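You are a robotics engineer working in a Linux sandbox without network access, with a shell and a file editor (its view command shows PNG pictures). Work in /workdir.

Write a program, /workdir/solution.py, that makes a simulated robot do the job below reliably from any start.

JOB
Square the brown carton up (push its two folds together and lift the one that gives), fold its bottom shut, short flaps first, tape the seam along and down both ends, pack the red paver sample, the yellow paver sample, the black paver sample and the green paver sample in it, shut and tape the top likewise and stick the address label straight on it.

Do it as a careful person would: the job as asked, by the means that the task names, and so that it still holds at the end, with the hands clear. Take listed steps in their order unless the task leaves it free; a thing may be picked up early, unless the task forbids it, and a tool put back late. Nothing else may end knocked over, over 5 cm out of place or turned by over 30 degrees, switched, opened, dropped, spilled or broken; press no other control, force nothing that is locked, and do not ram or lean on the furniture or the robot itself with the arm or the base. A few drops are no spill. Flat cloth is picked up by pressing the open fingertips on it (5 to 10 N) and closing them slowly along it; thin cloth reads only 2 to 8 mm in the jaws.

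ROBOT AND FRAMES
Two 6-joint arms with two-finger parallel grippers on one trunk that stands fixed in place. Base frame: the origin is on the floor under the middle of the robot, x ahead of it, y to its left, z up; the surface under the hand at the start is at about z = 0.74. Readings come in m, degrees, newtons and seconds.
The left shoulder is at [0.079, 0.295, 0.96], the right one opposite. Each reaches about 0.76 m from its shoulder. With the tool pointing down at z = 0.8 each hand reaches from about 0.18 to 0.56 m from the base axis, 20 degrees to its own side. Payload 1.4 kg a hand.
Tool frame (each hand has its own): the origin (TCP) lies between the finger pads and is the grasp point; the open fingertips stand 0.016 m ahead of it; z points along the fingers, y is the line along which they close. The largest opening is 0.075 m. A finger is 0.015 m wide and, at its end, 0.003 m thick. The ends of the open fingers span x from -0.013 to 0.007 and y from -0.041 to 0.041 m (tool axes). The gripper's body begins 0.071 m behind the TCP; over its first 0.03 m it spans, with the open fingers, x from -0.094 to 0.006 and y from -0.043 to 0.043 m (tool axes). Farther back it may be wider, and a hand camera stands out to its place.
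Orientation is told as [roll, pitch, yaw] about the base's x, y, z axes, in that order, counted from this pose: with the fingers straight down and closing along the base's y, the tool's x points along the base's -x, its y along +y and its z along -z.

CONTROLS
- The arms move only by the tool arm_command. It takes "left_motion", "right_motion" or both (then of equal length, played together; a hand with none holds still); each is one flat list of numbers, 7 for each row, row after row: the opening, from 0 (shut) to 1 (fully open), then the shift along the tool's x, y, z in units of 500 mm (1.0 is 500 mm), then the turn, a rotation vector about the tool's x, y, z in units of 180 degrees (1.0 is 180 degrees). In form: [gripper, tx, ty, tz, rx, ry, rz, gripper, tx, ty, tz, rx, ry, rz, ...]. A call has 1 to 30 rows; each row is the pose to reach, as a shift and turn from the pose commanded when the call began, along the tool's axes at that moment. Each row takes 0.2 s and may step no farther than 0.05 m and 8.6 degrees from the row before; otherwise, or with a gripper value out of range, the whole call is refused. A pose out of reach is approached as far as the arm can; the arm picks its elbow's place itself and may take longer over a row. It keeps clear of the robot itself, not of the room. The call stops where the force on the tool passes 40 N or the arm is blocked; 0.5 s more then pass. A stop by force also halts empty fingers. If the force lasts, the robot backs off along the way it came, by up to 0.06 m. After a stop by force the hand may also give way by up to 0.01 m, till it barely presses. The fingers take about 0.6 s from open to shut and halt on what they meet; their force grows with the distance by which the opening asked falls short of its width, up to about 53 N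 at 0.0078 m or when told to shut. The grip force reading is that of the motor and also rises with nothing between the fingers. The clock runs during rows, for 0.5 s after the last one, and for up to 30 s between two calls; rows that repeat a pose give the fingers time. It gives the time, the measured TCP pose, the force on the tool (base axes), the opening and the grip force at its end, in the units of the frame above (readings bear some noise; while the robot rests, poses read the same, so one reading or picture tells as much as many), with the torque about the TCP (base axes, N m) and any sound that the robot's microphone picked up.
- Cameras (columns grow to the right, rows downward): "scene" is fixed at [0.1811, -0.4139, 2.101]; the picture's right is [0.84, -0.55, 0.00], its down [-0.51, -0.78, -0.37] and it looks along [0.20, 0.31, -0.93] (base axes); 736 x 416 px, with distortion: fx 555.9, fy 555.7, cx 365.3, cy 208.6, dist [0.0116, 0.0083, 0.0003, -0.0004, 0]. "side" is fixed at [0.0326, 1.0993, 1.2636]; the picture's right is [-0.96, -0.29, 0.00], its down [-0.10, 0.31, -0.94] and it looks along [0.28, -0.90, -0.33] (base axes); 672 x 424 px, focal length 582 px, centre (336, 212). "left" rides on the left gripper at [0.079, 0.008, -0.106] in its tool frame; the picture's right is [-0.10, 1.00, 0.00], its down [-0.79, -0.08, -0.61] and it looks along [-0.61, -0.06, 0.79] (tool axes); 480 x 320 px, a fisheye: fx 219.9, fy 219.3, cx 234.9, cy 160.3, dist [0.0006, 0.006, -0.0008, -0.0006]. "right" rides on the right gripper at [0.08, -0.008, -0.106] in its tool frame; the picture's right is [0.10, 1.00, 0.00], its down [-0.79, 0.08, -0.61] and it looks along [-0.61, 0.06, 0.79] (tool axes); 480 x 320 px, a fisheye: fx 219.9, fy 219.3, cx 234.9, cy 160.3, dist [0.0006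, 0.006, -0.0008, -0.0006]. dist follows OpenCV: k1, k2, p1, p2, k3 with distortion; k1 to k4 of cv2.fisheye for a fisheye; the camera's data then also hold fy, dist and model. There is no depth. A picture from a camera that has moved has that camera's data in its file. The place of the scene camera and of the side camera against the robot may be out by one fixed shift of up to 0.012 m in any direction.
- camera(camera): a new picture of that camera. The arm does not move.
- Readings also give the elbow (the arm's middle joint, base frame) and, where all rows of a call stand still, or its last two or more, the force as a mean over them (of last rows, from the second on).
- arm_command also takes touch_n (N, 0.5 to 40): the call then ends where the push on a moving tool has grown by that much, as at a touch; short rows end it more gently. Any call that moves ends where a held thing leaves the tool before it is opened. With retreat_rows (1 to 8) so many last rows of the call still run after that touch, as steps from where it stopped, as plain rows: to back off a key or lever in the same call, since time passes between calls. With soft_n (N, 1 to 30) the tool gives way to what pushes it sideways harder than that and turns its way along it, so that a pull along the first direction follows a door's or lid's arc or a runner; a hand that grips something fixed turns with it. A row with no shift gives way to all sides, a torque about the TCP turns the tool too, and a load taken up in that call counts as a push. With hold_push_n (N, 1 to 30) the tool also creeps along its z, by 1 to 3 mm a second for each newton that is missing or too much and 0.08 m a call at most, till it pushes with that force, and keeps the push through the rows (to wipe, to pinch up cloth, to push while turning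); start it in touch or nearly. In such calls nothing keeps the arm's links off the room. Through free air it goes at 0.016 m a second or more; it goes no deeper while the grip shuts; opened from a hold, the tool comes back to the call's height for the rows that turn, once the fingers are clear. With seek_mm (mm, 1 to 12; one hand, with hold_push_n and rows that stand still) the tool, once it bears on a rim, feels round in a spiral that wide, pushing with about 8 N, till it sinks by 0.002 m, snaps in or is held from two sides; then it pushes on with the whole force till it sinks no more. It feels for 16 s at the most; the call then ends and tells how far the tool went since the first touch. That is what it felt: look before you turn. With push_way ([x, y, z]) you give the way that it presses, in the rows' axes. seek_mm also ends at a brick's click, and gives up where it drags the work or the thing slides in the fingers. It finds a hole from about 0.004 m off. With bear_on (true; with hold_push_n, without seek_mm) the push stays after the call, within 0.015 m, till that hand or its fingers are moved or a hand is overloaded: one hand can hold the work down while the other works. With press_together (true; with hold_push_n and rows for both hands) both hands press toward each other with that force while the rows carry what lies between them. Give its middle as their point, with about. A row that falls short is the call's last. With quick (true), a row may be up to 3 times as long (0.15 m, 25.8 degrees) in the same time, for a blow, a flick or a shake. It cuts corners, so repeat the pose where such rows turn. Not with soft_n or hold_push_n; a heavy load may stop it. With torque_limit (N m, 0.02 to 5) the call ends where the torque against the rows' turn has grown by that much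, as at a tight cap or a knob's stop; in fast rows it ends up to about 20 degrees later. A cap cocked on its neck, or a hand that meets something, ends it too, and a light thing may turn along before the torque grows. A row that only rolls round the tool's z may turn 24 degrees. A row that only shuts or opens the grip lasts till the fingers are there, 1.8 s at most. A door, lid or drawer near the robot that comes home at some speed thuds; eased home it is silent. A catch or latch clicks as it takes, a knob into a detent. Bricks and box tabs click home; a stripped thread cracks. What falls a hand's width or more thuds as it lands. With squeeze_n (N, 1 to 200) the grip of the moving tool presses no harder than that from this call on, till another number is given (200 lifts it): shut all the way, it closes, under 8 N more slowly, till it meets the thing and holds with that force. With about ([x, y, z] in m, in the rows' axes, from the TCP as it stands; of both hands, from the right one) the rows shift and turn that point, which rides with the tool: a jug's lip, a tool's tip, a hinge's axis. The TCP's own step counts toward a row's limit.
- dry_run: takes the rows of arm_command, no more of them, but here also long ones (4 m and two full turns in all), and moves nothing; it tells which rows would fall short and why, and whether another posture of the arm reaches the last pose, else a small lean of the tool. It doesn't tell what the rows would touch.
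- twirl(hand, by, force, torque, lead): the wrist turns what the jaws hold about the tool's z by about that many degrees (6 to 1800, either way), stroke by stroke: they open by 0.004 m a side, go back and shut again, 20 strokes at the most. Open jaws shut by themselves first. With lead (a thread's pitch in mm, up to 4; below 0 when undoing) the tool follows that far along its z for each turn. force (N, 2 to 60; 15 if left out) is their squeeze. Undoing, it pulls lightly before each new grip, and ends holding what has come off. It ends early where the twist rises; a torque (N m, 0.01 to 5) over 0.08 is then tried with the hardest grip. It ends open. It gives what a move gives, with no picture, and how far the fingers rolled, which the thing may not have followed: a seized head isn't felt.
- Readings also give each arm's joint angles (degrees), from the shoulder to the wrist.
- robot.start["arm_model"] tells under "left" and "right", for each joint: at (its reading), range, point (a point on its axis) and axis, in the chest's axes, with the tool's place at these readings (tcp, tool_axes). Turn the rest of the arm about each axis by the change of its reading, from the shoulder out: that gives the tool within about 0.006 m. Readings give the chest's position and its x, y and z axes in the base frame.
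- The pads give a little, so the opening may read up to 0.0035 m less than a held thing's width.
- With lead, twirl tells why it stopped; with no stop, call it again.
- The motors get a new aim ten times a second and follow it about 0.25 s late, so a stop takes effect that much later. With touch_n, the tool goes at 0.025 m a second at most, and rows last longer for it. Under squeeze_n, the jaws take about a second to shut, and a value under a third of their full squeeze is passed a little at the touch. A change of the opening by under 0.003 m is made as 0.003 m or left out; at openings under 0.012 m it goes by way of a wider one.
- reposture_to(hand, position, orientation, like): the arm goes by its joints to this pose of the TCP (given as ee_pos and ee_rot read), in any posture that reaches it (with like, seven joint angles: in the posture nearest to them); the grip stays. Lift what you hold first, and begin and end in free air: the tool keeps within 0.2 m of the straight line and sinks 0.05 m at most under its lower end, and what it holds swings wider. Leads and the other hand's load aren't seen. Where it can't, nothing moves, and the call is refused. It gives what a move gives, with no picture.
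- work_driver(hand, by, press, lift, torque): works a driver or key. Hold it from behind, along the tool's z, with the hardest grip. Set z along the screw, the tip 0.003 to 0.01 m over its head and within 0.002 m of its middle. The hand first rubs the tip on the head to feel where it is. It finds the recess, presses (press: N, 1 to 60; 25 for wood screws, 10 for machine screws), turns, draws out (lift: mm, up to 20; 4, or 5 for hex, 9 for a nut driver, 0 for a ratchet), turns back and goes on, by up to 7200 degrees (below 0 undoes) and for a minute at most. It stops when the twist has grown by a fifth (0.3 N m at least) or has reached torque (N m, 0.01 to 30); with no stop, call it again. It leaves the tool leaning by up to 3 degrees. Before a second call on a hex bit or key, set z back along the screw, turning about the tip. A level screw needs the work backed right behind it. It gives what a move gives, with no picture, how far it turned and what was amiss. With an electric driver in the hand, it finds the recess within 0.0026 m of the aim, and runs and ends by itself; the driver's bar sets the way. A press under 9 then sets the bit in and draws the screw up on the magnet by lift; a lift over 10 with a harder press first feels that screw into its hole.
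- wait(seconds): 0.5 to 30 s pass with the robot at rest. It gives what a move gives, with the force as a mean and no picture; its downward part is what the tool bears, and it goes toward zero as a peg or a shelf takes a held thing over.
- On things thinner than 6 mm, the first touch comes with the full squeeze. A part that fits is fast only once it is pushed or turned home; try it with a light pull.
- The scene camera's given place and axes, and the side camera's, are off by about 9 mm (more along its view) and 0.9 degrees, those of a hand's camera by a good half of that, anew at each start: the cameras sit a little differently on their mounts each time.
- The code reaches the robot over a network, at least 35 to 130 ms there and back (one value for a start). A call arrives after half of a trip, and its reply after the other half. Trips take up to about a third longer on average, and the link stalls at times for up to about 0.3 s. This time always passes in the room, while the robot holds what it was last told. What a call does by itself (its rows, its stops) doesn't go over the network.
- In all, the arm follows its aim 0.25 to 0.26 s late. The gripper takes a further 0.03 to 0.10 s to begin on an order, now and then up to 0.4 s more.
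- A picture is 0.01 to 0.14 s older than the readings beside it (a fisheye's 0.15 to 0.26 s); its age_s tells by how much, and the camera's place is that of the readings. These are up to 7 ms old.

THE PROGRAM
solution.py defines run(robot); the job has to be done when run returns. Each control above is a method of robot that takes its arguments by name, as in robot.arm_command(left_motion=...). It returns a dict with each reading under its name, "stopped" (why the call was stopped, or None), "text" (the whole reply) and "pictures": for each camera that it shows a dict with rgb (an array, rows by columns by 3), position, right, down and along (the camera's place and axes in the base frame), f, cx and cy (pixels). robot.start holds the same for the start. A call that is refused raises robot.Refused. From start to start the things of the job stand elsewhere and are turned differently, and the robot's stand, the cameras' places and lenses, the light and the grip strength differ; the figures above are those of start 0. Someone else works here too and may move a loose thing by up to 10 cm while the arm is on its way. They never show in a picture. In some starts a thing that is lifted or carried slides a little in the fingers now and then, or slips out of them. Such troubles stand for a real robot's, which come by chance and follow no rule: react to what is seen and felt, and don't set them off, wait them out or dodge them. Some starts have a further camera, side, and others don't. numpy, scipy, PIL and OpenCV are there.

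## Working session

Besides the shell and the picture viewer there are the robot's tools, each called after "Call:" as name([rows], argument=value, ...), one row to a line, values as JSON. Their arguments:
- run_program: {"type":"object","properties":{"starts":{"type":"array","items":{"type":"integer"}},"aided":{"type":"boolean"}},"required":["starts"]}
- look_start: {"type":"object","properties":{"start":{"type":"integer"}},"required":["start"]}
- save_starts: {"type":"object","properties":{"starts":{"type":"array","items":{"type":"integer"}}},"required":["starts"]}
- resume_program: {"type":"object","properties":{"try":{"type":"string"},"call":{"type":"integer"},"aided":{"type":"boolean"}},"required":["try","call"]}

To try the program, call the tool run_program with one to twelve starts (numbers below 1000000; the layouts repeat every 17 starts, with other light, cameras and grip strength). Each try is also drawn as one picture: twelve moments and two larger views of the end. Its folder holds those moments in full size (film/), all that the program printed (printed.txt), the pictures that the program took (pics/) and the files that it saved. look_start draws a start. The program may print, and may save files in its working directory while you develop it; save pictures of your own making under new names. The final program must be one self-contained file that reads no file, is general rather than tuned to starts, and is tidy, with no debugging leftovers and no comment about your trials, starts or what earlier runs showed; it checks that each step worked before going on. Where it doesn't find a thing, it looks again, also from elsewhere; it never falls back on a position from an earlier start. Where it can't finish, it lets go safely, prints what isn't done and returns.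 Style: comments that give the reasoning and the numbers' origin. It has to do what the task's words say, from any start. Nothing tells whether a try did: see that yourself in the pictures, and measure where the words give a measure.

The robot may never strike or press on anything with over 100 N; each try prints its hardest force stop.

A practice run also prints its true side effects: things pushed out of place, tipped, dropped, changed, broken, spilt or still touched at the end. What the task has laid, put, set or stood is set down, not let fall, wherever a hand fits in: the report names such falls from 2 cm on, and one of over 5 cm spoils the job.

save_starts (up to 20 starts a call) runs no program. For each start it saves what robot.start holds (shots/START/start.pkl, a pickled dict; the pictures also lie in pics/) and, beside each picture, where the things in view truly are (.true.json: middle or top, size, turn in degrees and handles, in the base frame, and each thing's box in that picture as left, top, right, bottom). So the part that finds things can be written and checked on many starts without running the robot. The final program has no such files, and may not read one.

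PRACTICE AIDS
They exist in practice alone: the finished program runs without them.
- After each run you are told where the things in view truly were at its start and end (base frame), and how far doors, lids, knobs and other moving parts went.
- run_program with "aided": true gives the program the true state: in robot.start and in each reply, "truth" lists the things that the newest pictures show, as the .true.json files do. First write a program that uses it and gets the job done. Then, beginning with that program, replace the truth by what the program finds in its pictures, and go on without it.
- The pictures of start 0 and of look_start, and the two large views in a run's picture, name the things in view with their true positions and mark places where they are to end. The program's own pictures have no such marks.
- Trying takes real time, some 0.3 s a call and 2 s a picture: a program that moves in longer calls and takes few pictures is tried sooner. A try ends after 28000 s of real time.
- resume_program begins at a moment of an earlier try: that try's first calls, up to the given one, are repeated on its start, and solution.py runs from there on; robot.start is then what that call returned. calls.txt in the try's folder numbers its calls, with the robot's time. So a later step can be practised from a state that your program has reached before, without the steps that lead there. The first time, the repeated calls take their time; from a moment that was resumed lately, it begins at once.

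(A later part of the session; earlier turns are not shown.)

```bash
cd /workdir; cat dev/kin.py dev/harness.py dev/dry.py dev/dryall.sh dev/fake.py; cat solution.py
```

```text
import numpy as np
from scipy.spatial.transform import Rotation as Rot

X, Y, Z = np.eye(3)
DOWN = np.diag([-1.0, 1.0, -1.0])   # tool axes at roll = pitch = yaw = 0


def vec(*a):
    return np.array(a, float)


def unit(v):
    return np.asarray(v, float) / np.linalg.norm(v)


def rot(axis, deg):
    x, y, z = unit(axis)
    K = np.array([[0, -z, y], [z, 0, -x], [-y, x, 0]])
    a = np.radians(deg)
    return np.eye(3) + np.sin(a) * K + (1 - np.cos(a)) * K @ K


def spin(i, deg):
    """Turns about the i-th axis, for any number of angles."""
    a, j, k = np.radians(deg), (i + 1) % 3, (i + 2) % 3
    R = np.zeros(np.shape(a) + (3, 3))
    R[..., i, i], R[..., j, j], R[..., k, k], R[..., k, j], R[..., j, k] = 1, np.cos(a), np.cos(a), np.sin(a), -np.sin(a)
    return R


def rotvec(R):
    return Rot.from_matrix(R).as_rotvec()


def from_rotvec(w):
    return Rot.from_rotvec(w).as_matrix()


def rpy_to_R(rpy):
    return Rot.from_euler('xyz', rpy, degrees=True).as_matrix() @ DOWN


def R_to_rpy(R):
    return Rot.from_matrix(R @ DOWN).as_euler('xyz', degrees=True)


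def wrap(deg, period=360.0):
    return (deg + period / 2) % period - period / 2


class Pose:
    def __init__(self, p=(0, 0, 0), R=np.eye(3)):
        self.p, self.R = np.array(p, float), np.array(R, float)

    def __matmul__(self, o):
        if isinstance(o, Pose):
            return Pose(self.p + self.R @ o.p, self.R @ o.R)
        return np.asarray(o, float) @ self.R.T + self.p

    def inv(self):
        return Pose(-self.R.T @ self.p, self.R.T)

    def shifted(self, *d):
        return Pose(self.p + np.ravel(d), self.R)

    def along(self, *d):
        return Pose(self.p + self.R @ np.ravel(d), self.R)

    def turned(self, axis, deg, about=None):
        R = rot(axis, deg)
        c = self.p if about is None else np.asarray(about, float)
        return Pose(c + R @ (self.p - c), R @ self.R)

    def toward(self, o, t):
        return Pose(self.p + t * (o.p - self.p), from_rotvec(t * rotvec(o.R @ self.R.T)) @ self.R)

    def gap(self, o):
        return np.linalg.norm(o.p - self.p), np.degrees(np.linalg.norm(rotvec(o.R @ self.R.T)))

    def __repr__(self):
        return '(%.4f %.4f %.4f | %.1f %.1f %.1f)' % (*self.p, *R_to_rpy(self.R))


class Kinematics:
    """Closed-form model of one arm; the lengths are those of robot.start['arm_model']."""
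    SHOULDER, UPPER, FORE, FORE_UP, WRIST, HAND, HAND_X = 0.02, 0.264, 0.245, 0.06, 0.074, 0.1663, 0.044
    LOW = vec(-148, -88, 2, -88, 2, -118)
    HIGH = vec(173, 118, 175, 88, 178, 118)

    def __init__(self, side):
        self.s = -1.0 if side == 'left' else 1.0    # the left arm's readings are mirrored
        self.base = vec(0.06, -0.3 * self.s, 0.96)

    def chain(self, q):
        """For any number of postures: the tool's place and axes, and a point and the axis of every joint."""
        s, q = self.s, np.moveaxis(np.asarray(q, float), -1, 0)
        R1 = spin(2, s * q[0])
        R2 = R1 @ spin(1, q[1])
        R3 = R2 @ spin(1, q[2] - 90)
        R4 = R3 @ spin(1, q[3])
        R5 = R4 @ spin(2, -s * (q[4] - 90))
        R6 = R5 @ spin(0, s * q[5]) @ spin(1, 90.0)
        p2 = self.base + R1[..., 0] * self.SHOULDER
        p3 = p2 + R2[..., 2] * self.UPPER
        p4 = p3 + R3 @ vec(self.FORE, 0, self.FORE_UP)
        p5 = p4 + R4[..., 0] * self.WRIST
        points = np.stack([self.base + 0 * p2, p2, p3, p4, p5, p5], -2)
        axes = np.stack([s * R1[..., 2], R1[..., 1], R1[..., 1], R1[..., 1], -s * R4[..., 2], s * R5[..., 0]], -2)
        return p5 + R6 @ vec(self.HAND_X, 0, self.HAND), R6, points, axes

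    def frames(self, q):
        p, R, points, axes = self.chain(q)
        return Pose(p, R), points, axes

    def forward(self, q):
        return self.frames(q)[0]

    def jacobian(self, q):
        tool, points, axes = self.frames(q)
        return np.vstack([np.cross(axes, tool.p - points).T, axes.T])

    def inverse(self, T):
        """Joint angles (elbow up), or None where the wrist is out of reach; limits are not applied."""
        s = self.s
        w = T @ vec(-self.HAND_X, 0, -self.HAND) - self.base
        a1 = np.degrees(np.arctan2(w[1], w[0]))
        R1 = rot(Z, a1)
        z = R1.T @ T.R[:, 2]
        a5 = np.degrees(np.arcsin(np.clip(z[1], -1, 1)))
        pitch = np.degrees(np.arctan2(-z[2], z[0]))
        pitch = wrap(pitch - 45) + 45
        R5 = R1 @ rot(Y, pitch) @ rot(Z, a5)
        y = R5.T @ T.R[:, 1]
        a6 = np.degrees(np.arctan2(y[2], y[1]))
        r = np.hypot(w[0], w[1]) - self.SHOULDER - self.WRIST * np.cos(np.radians(pitch))
        h = w[2] + self.WRIST * np.sin(np.radians(pitch))
        fore = np.hypot(self.FORE, self.FORE_UP)
        d = np.hypot(r, h)
        c = (d * d - self.UPPER ** 2 - fore ** 2) / (2 * self.UPPER * fore)
        if abs(c) > 1:
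            return None
        bend = np.arccos(c)
        q2 = np.degrees(np.arctan2(r, h) - np.arctan2(fore * np.sin(bend), self.UPPER + fore * c))
        q3 = np.degrees(bend + np.arctan2(self.FORE_UP, self.FORE))
        return vec(s * a1, q2, q3, pitch + 90 - q2 - q3, 90 - s * a5, s * a6)

    def room(self, q):
        """Degrees to the nearest joint limit or to the stretched elbow, where the arm has no lift."""
        return np.minimum(np.minimum(q - self.LOW, self.HIGH - q).min(-1), 0.6 * (q[..., 2] - 22))

    def margin(self, T):
        q = self.inverse(T)
        return -99.0 if q is None else self.room(q)
"""Practice harness: logs, extra pictures, checkpoints."""
import sys, glob, os
os.environ.setdefault('OMP_NUM_THREADS', '1')
sys.path.insert(0, '/workdir/dev')
import job, core, see
from job import *
from dbg import *
from xh import body
cv2.setNumThreads(1)
HELP = ('travel', 'park', 'release', 'lay', 'look', 'views', 'carrying', '<lambda>', '<listcomp>')
def where():
    f = sys._getframe(1)
    while f and (not f.f_code.co_filename.endswith('job.py') or f.f_code.co_name in HELP): f = f.f_back
    return f'{f.f_code.co_name}:{f.f_lineno}' if f else '?'
def xyz(T): return '(%.3f %.3f %.0f)' % (*T.p[:2], yaw_of(T))
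def true_pose(name, near):
    T = S['truth'] or []
    key = dict(label='address label', carton='brown carton', gun='red tape gun').get(name, 'paver sample')
    c = [t for t in T if t['name'] == key]
    if not c: return None
    t = min(c, key=lambda t: np.linalg.norm(np.array(t['centre'][:2]) - near.p[:2]))
    P = on_table(*t['centre'][:2], t['yaw'] + 90 * (name not in ('gun', 'carton')))
    return (P.along(0.1415, -0.051, 0) if name == 'gun' else P), t.get('tilt'), t['centre'][2]
J = dict(snaps={}, job=None)
_move, _spot, _box, _fit = Rig.move, Job.spot_in, Job.see_box, job.fit
def move(rig, paths, *a, **kw):
    j, w = J['job'], where(); heard = len(rig.heard)
    try: stop = _move(rig, paths, *a, **kw)
    except Failed as e: say(w, 'EXC', e); raise
    B = j.box or Pose()
    txt = [f"{a.side[0]} e{(B.R.T @ (a.at.p - a.goal.p) * 1000).round().astype(int)} F{(B.R.T @ a.force).round().astype(int)} w{a.width * 1000:.1f}" for a in rig.arms if a in paths or np.abs(getattr(a.goal, 'bears', (0 * Z,))[0]).max() > 0]
    if not w.startswith('survey'): say(w, *txt, 'STOP ' + stop[:90] if stop else '', rig.heard[heard:][:60])
    for key, cams in J['snaps'].items():
        if w.startswith(key) and (':' not in key or w == key): look(j, w.replace(':', ''), *cams)
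    return stop
def look(j, tag, *cams):
    cams = [c for c in cams or ('side',) if c != 'side' or 'side' in J['cams']] or ['scene']
    snap(j.rig, tag, *cams)
    b = body()
    say('  snap', tag, b and xyz(b), angles())
def spot_in(j, pictures, name):
    ok = _spot(j, pictures, name)
    t = name in j.at and true_pose(name, j.at[name])
    say('  SEE', name, ok, name in j.at and xyz(j.at[name]), t and ('err', ((j.at[name].p - t[0].p)[:2] * 1000).round().astype(int), round(wrap(yaw_of(j.at[name]) - yaw_of(t[0]), 180)), 'tilt', t[1]), 'share %.2f' % J['share'])
    return ok
def fit_(pictures, kind, shape, guess, extra=(), **kw):
    r = _fit(pictures, kind, shape, guess, extra, **kw); J['share'] = r[2]
    if extra:
        b = body(); c = thing('brown carton')
        say('  FIT', where(), 'guess', xyz(guess), 'got', xyz(r[0]), np.round(r[1]), 'share %.2f' % r[2], 'true', b and xyz(b), c and (c['centre'], c['yaw'], c['tilt']), 'wall', wall()[0], angles())
    return r
Rig.move, Job.spot_in, job.fit = move, spot_in, fit_
def plan_of(j):
    out = []
    for name, step in j.steps():
        out += [(name + ' short', j.fold_short_flaps), (name + ' long', j.fold_long_flaps)] if step == j.shut else [(name, step)]
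    return out
def make(last=99, snaps={}, hook=None, ends=('scene', 'side')):
    @guarded
    def run(robot):
        J['snaps'], first = snaps, 0
        if robot.start.get('time_s', 0) > 0:
            key = np.r_[robot.start['time_s'], robot.start['left_ee_pos'], robot.start['right_ee_pos']]
            found = min(glob.glob('/workdir/runs/*/ck_*.key'), key=lambda f: np.abs(np.loadtxt(f) - key).max())
            run_, name = found.split('/')[-2], found.split('/')[-1][3:-4]
            j = restore(run_, name, robot); first = int(name); J['cams'] = j.cams; say('resumed', found, np.abs(np.loadtxt(found) - key).max())
        else:
            j = S['obj'] = Job(robot); j.cams = J['cams'] = list(robot.start['pictures'])
        J['job'] = j
        if hook: hook(j)
        for i, (name, step) in list(enumerate(plan_of(j)))[first:last + 1]:
            say('=== STEP', i, name)
            try: step()
            except Exception as e:
                print('FAILED', i, name, [f'{f.name}:{f.lineno}' for f in traceback.extract_tb(e.__traceback__) if f.filename.endswith('job.py')], repr(e)[:120])
                say(traceback.format_exc()[-500:]); look(j, 'fail', 'scene', 'side', 'left', 'right'); checkpoint('crash', j)
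                return
            if i: look(j, 'end%02d' % i, *ends)
            r = j.rig.call('wait', seconds=0.5)
            checkpoint('%02d' % (i + 1), j); np.savetxt('ck_%02d.key' % (i + 1), np.r_[r['time_s'], r['left_ee_pos'], r['right_ee_pos']])
        print('done to', i)
    return run
"""Offline run of the whole job on the known layouts with a perfect robot and perfect sight."""
import sys, pickle, time, traceback; sys.path.insert(0, '/workdir/dev')
import job, dbg
from job import *
from fake import Fake
LAY = pickle.load(open('/workdir/dev/layouts.pkl', 'rb'))
GUESS = {9: (0.24, 0.72), 13: (0.24, 0.72), 14: (0.31, 0.78), 15: (0.21, 0.68), 16: (0.25, 0.72)}
class Pic:
    free = np.ones((2, 2), np.float32); colour = np.zeros((2, 2, 3), np.float32)
    def sample(self, im, P): return np.zeros(P.shape[:-1])
class Bot(Fake):
    def reply(self, **kw):
        r = super().reply(**kw)
        for s in self.T:
            if self.w[s] < 1e-6 and getattr(self, 'job', None):
                f = sys._getframe(1); name = None
                while f:
                    if f.f_code.co_name == 'take' and f.f_locals['arm'].side == s: name = f.f_locals['name']
                    f = f.f_back
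                a = getattr(self.job.rig, s); name = name or (a in self.job.held and self.job.held[a][0])
                if name: r[s + '_grip_width'] = 0.022 if name == 'gun' else 0.045
        return r
    def sync(self): pass
    def arm_command(self, **kw):
        self.rig = None; r = super().arm_command(**kw); r['heard'] = 'rip snap'; return r
def nocarry(a, Q, fixed):
    C, r = body_balls(a, Q); n = len(hand_balls(0))
    g = np.where((r < 0.01) | ((np.arange(len(r)) >= n) & (r < 0.04)), 1, C[..., 2] - TABLE + 0.01 - r).min()
    return min(g, *(min(from_block(np.c_[c, r], T, h).min() for c in C) for T, h in fixed))
def watch(j, bot):
    rig, move = j.rig, j.rig.move; bot.seen = []
    def spy(paths, **kw):
        r = move(paths, **kw)
        f = sys._getframe(1)
        while f and (not f.f_code.co_filename.endswith('job.py') or f.f_code.co_name in ('travel', 'park', 'release', 'lay')): f = f.f_back
        if f and hasattr(j, 'wall'):
            fixed = j.blocks('box', 'carton', 'gun', *PAVERS, *['label'] * (f.f_code.co_name == 'label')) + [PLATFORM]
            n = max(map(len, paths.values())); idx = sorted({*range(0, n, 2), n - 1})
            Q = {a: np.array([a.joints_for(paths[a][min(i, len(paths[a]) - 1)] if a in paths else a.goal) for i in idx]) for a in rig.arms}
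            B = [body_balls(a, Q[a]) for a in rig.arms]
            gap = min(between(*[np.c_[C[i], r] for C, r in B]) for i in range(len(idx)))
            bot.seen.append((f'{f.f_code.co_name}:{f.f_lineno}', {a.side: int(a.kin.room(Q[a]).min()) for a in paths}, gap, bot.t, min(nocarry(a, Q[a], fixed) for a in paths)))
        for a in rig.arms: a.q = a.joints_for(a.goal)
        return r
    rig.move = spy
class Dry(Job):
    def look(self, *a): return [Pic()]
    def find(self, name, *a):
        if sys._getframe(1).f_code.co_name == 'draw_in': self.at[name] = self.at[name].turned(Z, -25).shifted(-0.035, -0.012, 0)
        return True
    def see_box(self, flaps, *a, corner=None): return corner or 0
    def survey(self):
        T, lim = LAY[self.lay]; self.edge, self.wall = lim or GUESS[self.lay]; p = list(PAVERS)
        self.at['gun'] = on_table(0.53, -0.57, 10).along(0.1415, -0.051, 0)
        for t in T:
            x, y = t['centre'][:2]
            if t['name'] == 'paver sample': self.at[p.pop(0)] = on_table(x, y, t['yaw'] + 90)
            if t['name'] == 'address label': self.at['label'] = on_table(x, y, t['yaw'] + 90)
            if t['name'] == 'brown carton': self.at['carton'] = on_table(x, y, t['yaw'])
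            if t['name'] == 'red tape gun': self.at['gun'] = on_table(x, y, t['yaw']).along(0.1415, -0.051, 0)
        self.rig.park()
job.fit = lambda pictures, kind, shape, guess, extra=(), **k: (guess, [e[0] for e in extra], 1)
def dry(lay, verbose=True):
    bot = Bot(pickle.load(open('/workdir/shots/9/start.pkl', 'rb'))); j = Dry(bot); j.lay = lay; bot.job, bot.rig = j, j.rig; t0 = time.time(); err = ''; watch(j, bot)
    try:
        for name, step in j.steps(): step()
    except Failed as e: err = 'FAILED %s %s: %s' % (name, [f'{f.name}:{f.lineno}' for f in traceback.extract_tb(e.__traceback__) if f.filename.endswith('job.py')], e)
    except Exception: err = traceback.format_exc()[-700:]
    f = lambda T: '(%.2f %.2f %.0f)' % (*T.p[:2], yaw_of(T))
    bad = {}
    for n, m, gap, t, g in bot.seen:
        for k, v, lim in [(s[0], v, 10) for s, v in m.items()] + [('gap', int(gap * 1000), 20), ('fix', int(g * 1000), 10)]:
            if v < lim: bad[n + k] = min(v, bad.get(n + k, 99))
    print(lay, f(j.spot), f(j.flat_spot), hasattr(j, 'gun_spot') and f(j.gun_spot), 't', round(bot.t), 'cpu', round(time.time() - t0), 'puts', sum(l[0].startswith('put') for l in bot.seen) // 4, 'slides', sum(l[0].startswith('slide') for l in bot.seen), ' '.join(f'{k}={v}' for k, v in bad.items()), err, flush=True)
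    return bot, j
if __name__ == '__main__':
    for lay in map(int, sys.argv[1:]): dry(lay)
cd /workdir/dev; export OMP_NUM_THREADS=1 OPENBLAS_NUM_THREADS=1; echo ${@:-0 1 2 3 4 5 6 7 8 9 10 11 12 13 14 15 16} | tr ' ' '\n' | xargs -P2 -n1 python dry.py 2>&1 | sort -n
"""A robot that follows its commands perfectly: catches crashes, bad margins and arm-to-arm clashes before a real run."""
import sys, os, pickle, importlib.util; sys.path.insert(0, '/workdir/dev')
from plan import *
import dbg
class Fake:
    class Refused(Exception): pass
    def __init__(self, start=None):
        self.start = start or {}; self.t = 0; self.T = {}; self.w = {'left': 0.075, 'right': 0.075}; self.rig = None; self.log = []
        self.kin = {s: Kinematics(s) for s in ('left', 'right')}
        self.pic = pickle.load(open('/workdir/shots/9/start.pkl', 'rb'))['pictures']
        if start:
            for s in self.kin: self.T[s] = Pose(start[s + '_ee_pos'], rpy_to_R(start[s + '_ee_rot']))
    def reply(self, **kw):
        r = dict(stopped=None, text='', time_s=self.t, truth=[], **kw)
        for s, T in self.T.items():
            q = self.kin[s].inverse(T); q = np.zeros(6) if q is None else q
            r.update({s + '_ee_pos': T.p, s + '_ee_rot': R_to_rpy(T.R), s + '_joint angles': np.insert(q, 2, 0), s + '_ft_force': [0, 0, 0], s + '_ft_torque': [0, 0, 0], s + '_grip_width': max(self.w[s], 0.0026), s + '_grasp_force': 0})
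        return r
    def sync(self):
        obj = dbg.S.get('obj'); self.rig = obj if hasattr(obj, 'arms') else getattr(obj, 'rig', self.rig)
        if not self.T: self.T = {a.side: a.cmd for a in self.rig.arms}
    def arm_command(self, **kw):
        self.sync(); rows = {}
        for s in self.kin:
            if s + '_motion' in kw:
                m = np.reshape(kw[s + '_motion'], (-1, 7)); rows[s] = [self.T[s] @ Pose(r[1:4] * 0.5, from_rotvec(r[4:] * np.pi)) for r in m]
                self.w[s] = m[-1, 0] * 0.075
        n = len(m); mg = {s: int(min(self.kin[s].margin(T) for T in p)) for s, p in rows.items()}; gap = 1
        for i in range(n):
            for s in rows: self.T[s] = rows[s][i]
            if self.rig and i % 2 == 0:
                b = [body_balls(a, self.kin[a.side].inverse(self.T[a.side])) for a in self.rig.arms if self.kin[a.side].inverse(self.T[a.side]) is not None]
                if len(b) == 2: gap = min(gap, between(*[np.c_[C[0], r] for C, r in b]))
        self.t += 0.2 * n + 0.6
        f = sys._getframe(1)
        while f and os.path.basename(f.f_code.co_filename) in ('core.py', 'plan.py', 'dbg.py', 'fake.py'): f = f.f_back
        self.log.append((f'{f.f_code.co_name}:{f.f_lineno}', mg, round(float(gap), 3), round(self.t)))
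        return self.reply()
    def camera(self, camera): self.sync(); return self.reply(pictures={camera: self.pic.get(camera, self.pic['scene'])})
    def wait(self, seconds): self.t += seconds; return self.reply()
    def reposture_to(self, hand, position, orientation): self.T[hand] = Pose(position, rpy_to_R(orientation)); return self.reply()
if __name__ == '__main__':
    os.makedirs('/tmp/fake', exist_ok=True); os.chdir('/tmp/fake'); os.system('rm -f /tmp/fake/*')
    spec = importlib.util.spec_from_file_location('sol', '/workdir/solution.py'); m = importlib.util.module_from_spec(spec); spec.loader.exec_module(m)
    f = Fake(); m.run(f)
    print([l for l in f.log if min(l[1].values()) < 12 or l[2] < 0.03], 'calls', len(f.log), 't', round(f.t))
    print(os.popen('grep -A14 Traceback log.txt').read())
import sys; sys.path.insert(0, '/workdir/dev')
import harness
run = harness.make(snaps={k: ('scene',) for k in ('square_up', 'stand_up', 'fold_', 'turn_over', 'tape', 'label')})
```

```bash
cd /workdir; cat dev/dbg.py dev/xh.py dev/cam.py; cat dev/reg.py; ls runs | tail -20; ls runs/*062* | head -40
```

```text
"""Development helpers: logging, picture saving, checkpoints."""
import pickle, time, os, traceback
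import cv2, numpy as np
np.set_printoptions(precision=3, suppress=True, linewidth=200)
S = dict(n=0, t=0.0, truth=None, t0=time.time(), npic=0, tag='')
def say(*a):
    with open('log.txt', 'a') as f: print(f"[{S['n']}|{S['t']:.0f}]", *a, file=f)
class Spy:
    def __init__(self, robot):
        self._r = robot; self.start = robot.start; self.Refused = robot.Refused; S['truth'] = robot.start.get('truth')
    def __getattr__(self, name):
        def f(**kw):
            r = getattr(self._r, name)(**kw); S['n'] += 1
            S['t'] = r.get('time_s', S['t']); S['truth'] = r.get('truth', S['truth']); S['last'] = r
            odd = [f'{k}: {v}' for k, v in r.items() if k not in ('text', 'truth', 'pictures', 'time_s', 'taken') and not any(w in k for w in ('mean force', 'stops so far', 'stopped in', '_ee_', '_ft_', '_grip_w', '_grasp_f', 'joint', 'elbow', 'chest')) and v]
            if odd: say('ODD', name, odd)
            with open('trace.txt', 'a') as g: print(S['n'], name, {k: v for k, v in kw.items() if 'motion' not in k}, r['text'].replace('\n', '; '), file=g)
            for c, p in r.get('pictures', {}).items():
                n = f"p{S['n']:03d}_{S['tag']}_{c}"
                cv2.imwrite(n + '.png', p['rgb'][..., ::-1])
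                pickle.dump(({k: v for k, v in p.items() if k != 'rgb'}, S['truth']), open(n + '.pk', 'wb'))
            return r
        return f
def snap(rig, tag, *cams):
    S['tag'] = tag
    out = [rig.look(c) for c in cams or ('scene', 'side')]
    S['tag'] = ''
    return out
def thing(name):
    t = [t for t in S['truth'] or [] if t['name'] == name]
    return t[0] if t else None
def angles():
    return ' '.join(f"{''.join(w[0] for w in t['name'].split()[2:])if 'back b' not in t['name'] else 'Kbf'}={t['now']:.0f}".replace('btf', 'Ktf') for t in sorted(S['truth'] or [], key=lambda t: t['name'][-8:]) if 'now' in t)
def carton():
    t = thing('brown carton'); i = thing('brown carton inside')
    return f"carton {t and (t['centre'], t['yaw'], t['tilt'])} in {i and (i.get('top', i.get('centre')), i['yaw'])} | {angles()}"
def state(a):
    return f"{a.side[0]} at{a.at} err{((a.at.p - a.goal.p) * 1000).round(1)} {a.at.gap(a.goal)[1]:.1f}d F{a.force.round(0)} w{a.width * 1000:.1f}"
def checkpoint(name, obj):
    rig = obj if hasattr(obj, 'robot') else obj.rig
    r, rig.robot = rig.robot, None
    pickle.dump((S['n'], obj), open(f'ck_{name}.pkl', 'wb')); rig.robot = r
    say('checkpoint', name, 'call', S['n'], 'real', round(time.time() - S['t0']))
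def restore(run, name, robot):
    S['n'], obj = pickle.load(open(f'/workdir/runs/{run}/ck_{name}.pkl', 'rb'))
    rig = obj if hasattr(obj, 'robot') else obj.rig
    rig.robot = robot; S['obj'] = obj
    return obj
def guarded(f):
    def run(robot):
        try: f(Spy(robot))
        except Exception:
            say(traceback.format_exc()[-900:]); print(traceback.format_exc()[-200:])
            if 'obj' in S: checkpoint('crash', S['obj'])
        say('end real', round(time.time() - S['t0']))
    return run
def cam_pose(arm, eye, target, free=lambda T: True):
    """A reachable hand pose whose camera sits at eye and sees target in the upper middle of its picture."""
    from kin import Pose, unit, rot, X, Z
    best = None
    z = unit(np.asarray(target) - eye)
    x0 = unit(np.cross(z, Z + 0.01 * X))
    for a in range(0, 360, 10):
        x = rot(z, a) @ x0
        for tilt in (10, 20):
            C = Pose(eye, np.column_stack([x, np.cross(z, x), z])).turned(x, -tilt)
            T = C @ arm.mount.inv()
            if arm.margin(T) > 2 and free(T):
                s = min(arm.margin(T), 10) - abs(arm.joints_for(T)[5]) * 0.02
                if best is None or s > best[0]: best = s, T

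def torques(a):
    """Joint deflection (deg) and joint torque from the reported wrench."""
    q = a.kin.inverse(a.cmd)
    return (a.q - q), a.kin.jacobian(a.q).T @ np.r_[a.force, a.torque]

def wall():
    t = [t['now'] if 'back wall' not in t['name'] else 180 - t['now'] for t in S['truth'] if 'wall' in t['name'] and 'now' in t]
    c = thing('brown carton')
    return t and round(t[0], 1), c and (c['centre'], c['yaw'], c['tilt'])
def truth_blocks(T=None):
    from kin import Pose, rot, Z
    return [(t['name'], Pose(t['centre'], rot(Z, t['yaw'])), np.array(t['size']) / 2) for t in T or S['truth'] if 'size' in t and 'centre' in t and 'carton' not in t['name']]
def clear(arm, T, blocks):
    from shape import arm_balls, from_block
    b = arm_balls(arm.kin, T, arm.opening * 0.075)
    return min((round(float(from_block(b, P, h).min()), 3), n) for n, P, h in blocks), int(arm.margin(T))
"""experiment helpers"""
from plan import *
from dbg import *
def body():
    a, b = (thing('brown carton ' + k) for k in ('left wall', 'right wall'))
    if not (a and b): return None
    a, b = a['centre'], b['centre']; d = np.subtract(b, a); c = (np.add(a, b)) / 2
    return Pose((c[0], c[1], 0.74), rot(Z, np.degrees(np.arctan2(d[1], d[0]))))
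def bs():
    b = body()
    return b and '(%.3f %.3f %.0f)' % (b.p[0], b.p[1], np.degrees(np.arctan2(b.R[1, 0], b.R[0, 0])))
def arc(B, H, n, a, R3, r=0.05, w=0.0, off=0.005, f=0.0):
    d = 0.11 if n % 180 == 0 else 0.075
    P = Pose(R=rot(Z, n)) @ Pose((d, 0, H), rot(Y, -a))
    return pushing(B @ tip_at(P @ vec(off, w, r), R3), B.R @ P.R @ vec(-f, 0, 0), TIP)
def rel(B, a):
    return f"{a.side[0]} tip{(B.inv() @ (a.at @ TIP) * 1000).round()} err{(B.R.T @ (a.at.p - a.goal.p) * 1000).round()} F{(B.R.T @ a.force).round()}"
def flap(n, a, H):
    d = 0.11 if n % 180 == 0 else 0.075
    return Pose(R=rot(Z, n)) @ Pose((d, 0, H), rot(Y, -a)) @ Pose(R=rot(Z, -n))
GRIP_B = Pose((-0.178, 0.033, -0.004), rot(Y, -20) @ rot(Z, 180) @ DOWN)
GUN_UP = np.column_stack([-Z, X, -Y])
def gun_at(B, x, z, lean, fx=0, fz=0, y=0, grip=GRIP_B):
    return pushing(B @ Pose((x, y, z), rot(Y, -lean) @ GUN_UP) @ grip, B.R @ vec(fx, 0, fz), grip.inv().p)
def gun_rel(B, R, grip=GRIP_B):
    G = B.inv() @ R.at @ grip.inv(); w = np.degrees(rotvec(G.R @ GUN_UP.T))
    return f"roller{(G.p * 1000).round()} lean {-w[1]:.0f} roll {w[0]:.0f} yaw {w[2]:.0f} F{(B.R.T @ R.force).round()}"
def extra():
    return [{k: v for k, v in t.items() if k != 'box'} for t in S['truth'] or [] if 'tape' in t['name'] or 'strip' in t['name']]
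import cv2
from kin import *

TABLE = 0.74


class Picture:
    """A picture with its lens and its pose (x right, y down, z along the view)."""

    def __init__(self, d):
        self.rgb = np.asarray(d['rgb'])
        self.f = vec(d['f'], d.get('fy', d['f']))
        self.c = vec(d['cx'], d['cy'])
        self.fisheye = d.get('model') == 'fisheye'
        self.dist = np.asarray(d.get('dist', np.zeros(5)), float)
        axes = Rot.from_matrix(np.column_stack([d['right'], d['down'], d['along']])).as_matrix()
        self.pose = Pose(d['position'], axes)
        self.size = self.rgb.shape[1::-1]

    def lens(self, P):
        """Pixels of points given in the camera's own frame."""
        x, y, z = P[..., 0], P[..., 1], P[..., 2]
        k = self.dist
        if self.fisheye:
            r = np.hypot(x, y) + 1e-12
            a = np.arctan2(r, z)
            a2 = a * a
            s = a * (1 + a2 * (k[0] + a2 * (k[1] + a2 * (k[2] + a2 * k[3])))) / r
            u, v = x * s, y * s
        else:
            z = np.maximum(z, 1e-3)
            x, y = x / z, y / z
            r2 = np.minimum(x * x + y * y, 1.5)
            s = 1 + r2 * (k[0] + r2 * (k[1] + r2 * k[4]))
            u = x * s + 2 * k[2] * x * y + k[3] * (r2 + 2 * x * x)
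            v = y * s + k[2] * (r2 + 2 * y * y) + 2 * k[3] * x * y
        return np.stack([u, v], -1) * self.f + self.c

    def project(self, P, pose=None):
        pose = pose or self.pose
        return self.lens((np.asarray(P, float) - pose.p) @ pose.R)

    def local_rays(self, uv):
        uv = np.asarray(uv, float)
        want = (uv - self.c) / self.f
        n = want.copy()
        for _ in range(5):
            if self.fisheye:
                a = np.linalg.norm(n, axis=-1, keepdims=True) + 1e-12
                d = np.concatenate([n * np.sin(a) / a, np.cos(a)], -1)
            else:
                d = np.concatenate([n, np.ones_like(n[..., :1])], -1)
            n = n + want - (self.lens(d) - self.c) / self.f
        return d / np.linalg.norm(d, axis=-1, keepdims=True)

    def on_level(self, uv, z, pose=None):
        pose = pose or self.pose
        d = self.local_rays(uv) @ pose.R.T
        return pose.p + d * ((z - pose.p[2]) / d[..., 2])[..., None]

    def sample(self, image, P, pose=None):
        uv = self.project(P, pose).astype(np.float32)
        return cv2.remap(image, uv[..., 0], uv[..., 1], cv2.INTER_LINEAR)


class Grid:
    """A map of the table: rows run along base x, columns along base y."""

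    def __init__(self, step=0.002, x=(0.15, 0.90), y=(-0.80, 0.55)):
        self.step, self.origin = step, vec(x[0], y[0])
        self.xy = np.stack(np.meshgrid(np.arange(*x, step), np.arange(*y, step), indexing='ij'), -1)

    def points(self, z):
        return np.concatenate([self.xy, np.full(self.xy.shape[:2] + (1,), z)], -1)

    def world(self, rc, z):
        xy = self.origin + np.asarray(rc, float) * self.step
        return np.concatenate([xy, np.full(xy.shape[:-1] + (1,), z)], -1)

    def cell(self, P):
        return (np.asarray(P)[..., :2] - self.origin) / self.step
from cam import *
from scipy.optimize import least_squares


def blur(a, s):
    return cv2.GaussianBlur(a, (0, 0), s)


def disc(r):
    return cv2.getStructuringElement(cv2.MORPH_ELLIPSE, (2 * r + 1, 2 * r + 1))


def erode(m, r):
    return cv2.erode(m.astype(np.uint8), disc(r)) > 0


def dilate(m, r):
    return cv2.dilate(m.astype(np.uint8), disc(r)) > 0


def log_colour(rgb):
    """Log brightness, green against magenta, and red against blue: a colour cast only shifts them."""
    L = np.log(rgb.astype(np.float32) + 6)
    return np.stack([L.mean(-1), L[..., 1] - (L[..., 0] + L[..., 2]) / 2, L[..., 0] - L[..., 2]], -1)


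def table_mask(C):
    """Where a map shows the bare table: its green paint and the grey patches worn into it."""
    S = blur(C, 1.0)
    green = (S[..., 1] > 0.11) & (S[..., 0] > 3.9) & (np.abs(S[..., 2]) < 0.45)
    if green.sum() < 300:
        return green
    L, g, rb = np.median(S[green], 0)
    near = blur(green.astype(np.float32), 12) > 0.08
    ok = (np.abs(S[..., 0] - L) < 0.33) & (S[..., 1] > g - 0.27) & (S[..., 1] < g + 0.12) & (np.abs(S[..., 2] - rb - 0.04) < 0.17)
    ok = cv2.morphologyEx((ok & near).astype(np.uint8), cv2.MORPH_CLOSE, disc(2))
    return erode(ok, 3)


def texture(picture, grid, pose=None):
    pose = pose or picture.pose
    P = grid.points(TABLE)
    C = log_colour(picture.sample(picture.rgb, P, pose))
    mask = table_mask(C)
    rise = pose.p[2] - TABLE
    if picture.fisheye:
        mask &= np.linalg.norm(P[..., :2] - pose.p[:2], axis=-1) < 1.6 * rise
    w = mask.astype(np.float32)
    F = []
    for k, fine, coarse in ((0, 0.9, 4.0), (1, 1.3, 7.0)):
        d = blur(C[..., k] * w, fine) / (blur(w, fine) + 1e-6) - blur(C[..., k] * w, coarse) / (blur(w, coarse) + 1e-6)
        s = d[mask].std() if mask.any() else 1.0
        F.append(np.clip(d / s, -3, 3) * w)
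    return np.stack(F, -1), mask


def match_patches(F, mask, ref, half, reach, stride):
    """Cells of F and the cells of ref that look like them."""
    out = []
    n = half + reach
    ref = cv2.copyMakeBorder(ref, n, n, n, n, cv2.BORDER_CONSTANT)
    for r in range(half, F.shape[0] - half, stride):
        for c in range(half, F.shape[1] - half, stride):
            m = mask[r - half:r + half + 1, c - half:c + half + 1]
            if m.mean() < 0.5:
                continue
            t = F[r - half:r + half + 1, c - half:c + half + 1]
            s = cv2.matchTemplate(ref[r:r + 2 * n + 1, c:c + 2 * n + 1], t, cv2.TM_CCORR)
            e = cv2.matchTemplate((ref[r:r + 2 * n + 1, c:c + 2 * n + 1] ** 2).sum(-1), m.astype(np.float32), cv2.TM_CCORR)
            s = s / np.sqrt((t * t).sum() * np.maximum(e, m.sum() * 0.8))
            i, j = np.unravel_index(s.argmax(), s.shape)
            if s[i, j] < 0.3 or not (0 < i < 2 * reach and 0 < j < 2 * reach):
                continue
            di = (s[i + 1, j] - s[i - 1, j]) / (4 * s[i, j] - 2 * s[i + 1, j] - 2 * s[i - 1, j])
            dj = (s[i, j + 1] - s[i, j - 1]) / (4 * s[i, j] - 2 * s[i, j + 1] - 2 * s[i, j - 1])
            mr, mc = np.argwhere(m).mean(0) - half
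            out.append((r + mr, c + mc, r + mr + i + di - reach, c + mc + j + dj - reach, s[i, j]))
    return np.array(out).reshape(-1, 5)


def nudged(pose, x):
    return Pose(pose.p + x[:3], from_rotvec(x[3:6]) @ pose.R)


def locate(picture, ref, grid, guess=None, near=False):
    """True pose of a hand camera over the table map ref, and the pairs (pixel, table point) behind it."""
    guess = guess or picture.pose
    pose = guess
    for half, reach, stride, tol in ((12, 6, 12, 0.003), (12, 3, 10, 0.0018)) if near else ((16, 28, 14, 0.008), (12, 8, 12, 0.003)):
        F, mask = texture(picture, grid, pose)
        m = match_patches(F, mask, ref, half, reach, stride)
        if len(m) < 8:
            return None
        uv = picture.project(grid.world(m[:, :2], TABLE), pose)
        P = grid.world(m[:, 2:4], TABLE)
        keep = np.ones(len(m), bool)
        if reach > 10:
            _, inl = cv2.estimateAffinePartial2D(m[:, :2].copy(), m[:, 2:4].copy(), ransacReprojThreshold=tol / grid.step)
            keep = inl.ravel() > 0
        rays = picture.local_rays(uv)

        def miss(x):
            T = nudged(guess, x)
            d = rays @ T.R.T
            return (T.p + d * ((TABLE - T.p[2]) / d[:, 2])[:, None] - P)[:, :2]
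        x = np.r_[pose.p - guess.p, rotvec(pose.R @ guess.R.T)]
        x = least_squares(lambda x: np.r_[miss(x)[keep].ravel() / tol * 2, x[:3] / 0.03, x[3:] / 0.12], x, loss='cauchy', x_scale=0.01).x
        pose = nudged(guess, x)
        err = np.linalg.norm(miss(x), axis=1)
        keep = err < tol
    return pose, uv[keep], P[keep], len(m), np.median(err)
061_start21
061_start22
061_start23
061_start24
061_start25
061_start27
061_start28
061_start29
062_start34
062_start35
062_start36
062_start37
062_start38
062_start40
062_start42
062_start44
062_start46
062_start48
062_start49
062_start50
runs/062_start34:
calls.txt
ck_01.key
ck_01.pkl
ck_02.key
ck_02.pkl
ck_crash.pkl
film
film.png
log.txt
p004__scene.pk
p004__scene.png
p006__left.pk
p006__left.png
p007__right.pk
p007__right.png
p009__left.pk
p009__left.png
p010__right.pk
p010__right.png
p012__left.pk
p012__left.png
p013__right.pk
p013__right.png
p015__left.pk
p015__left.png
p016__right.pk
p016__right.png
p018__left.pk
p018__left.png
p019__right.pk
p019__right.png
p021__left.pk
p021__left.png
p022__right.pk
p022__right.png
p024__left.pk
p024__left.png
p025__right.pk
p025__right.png
```

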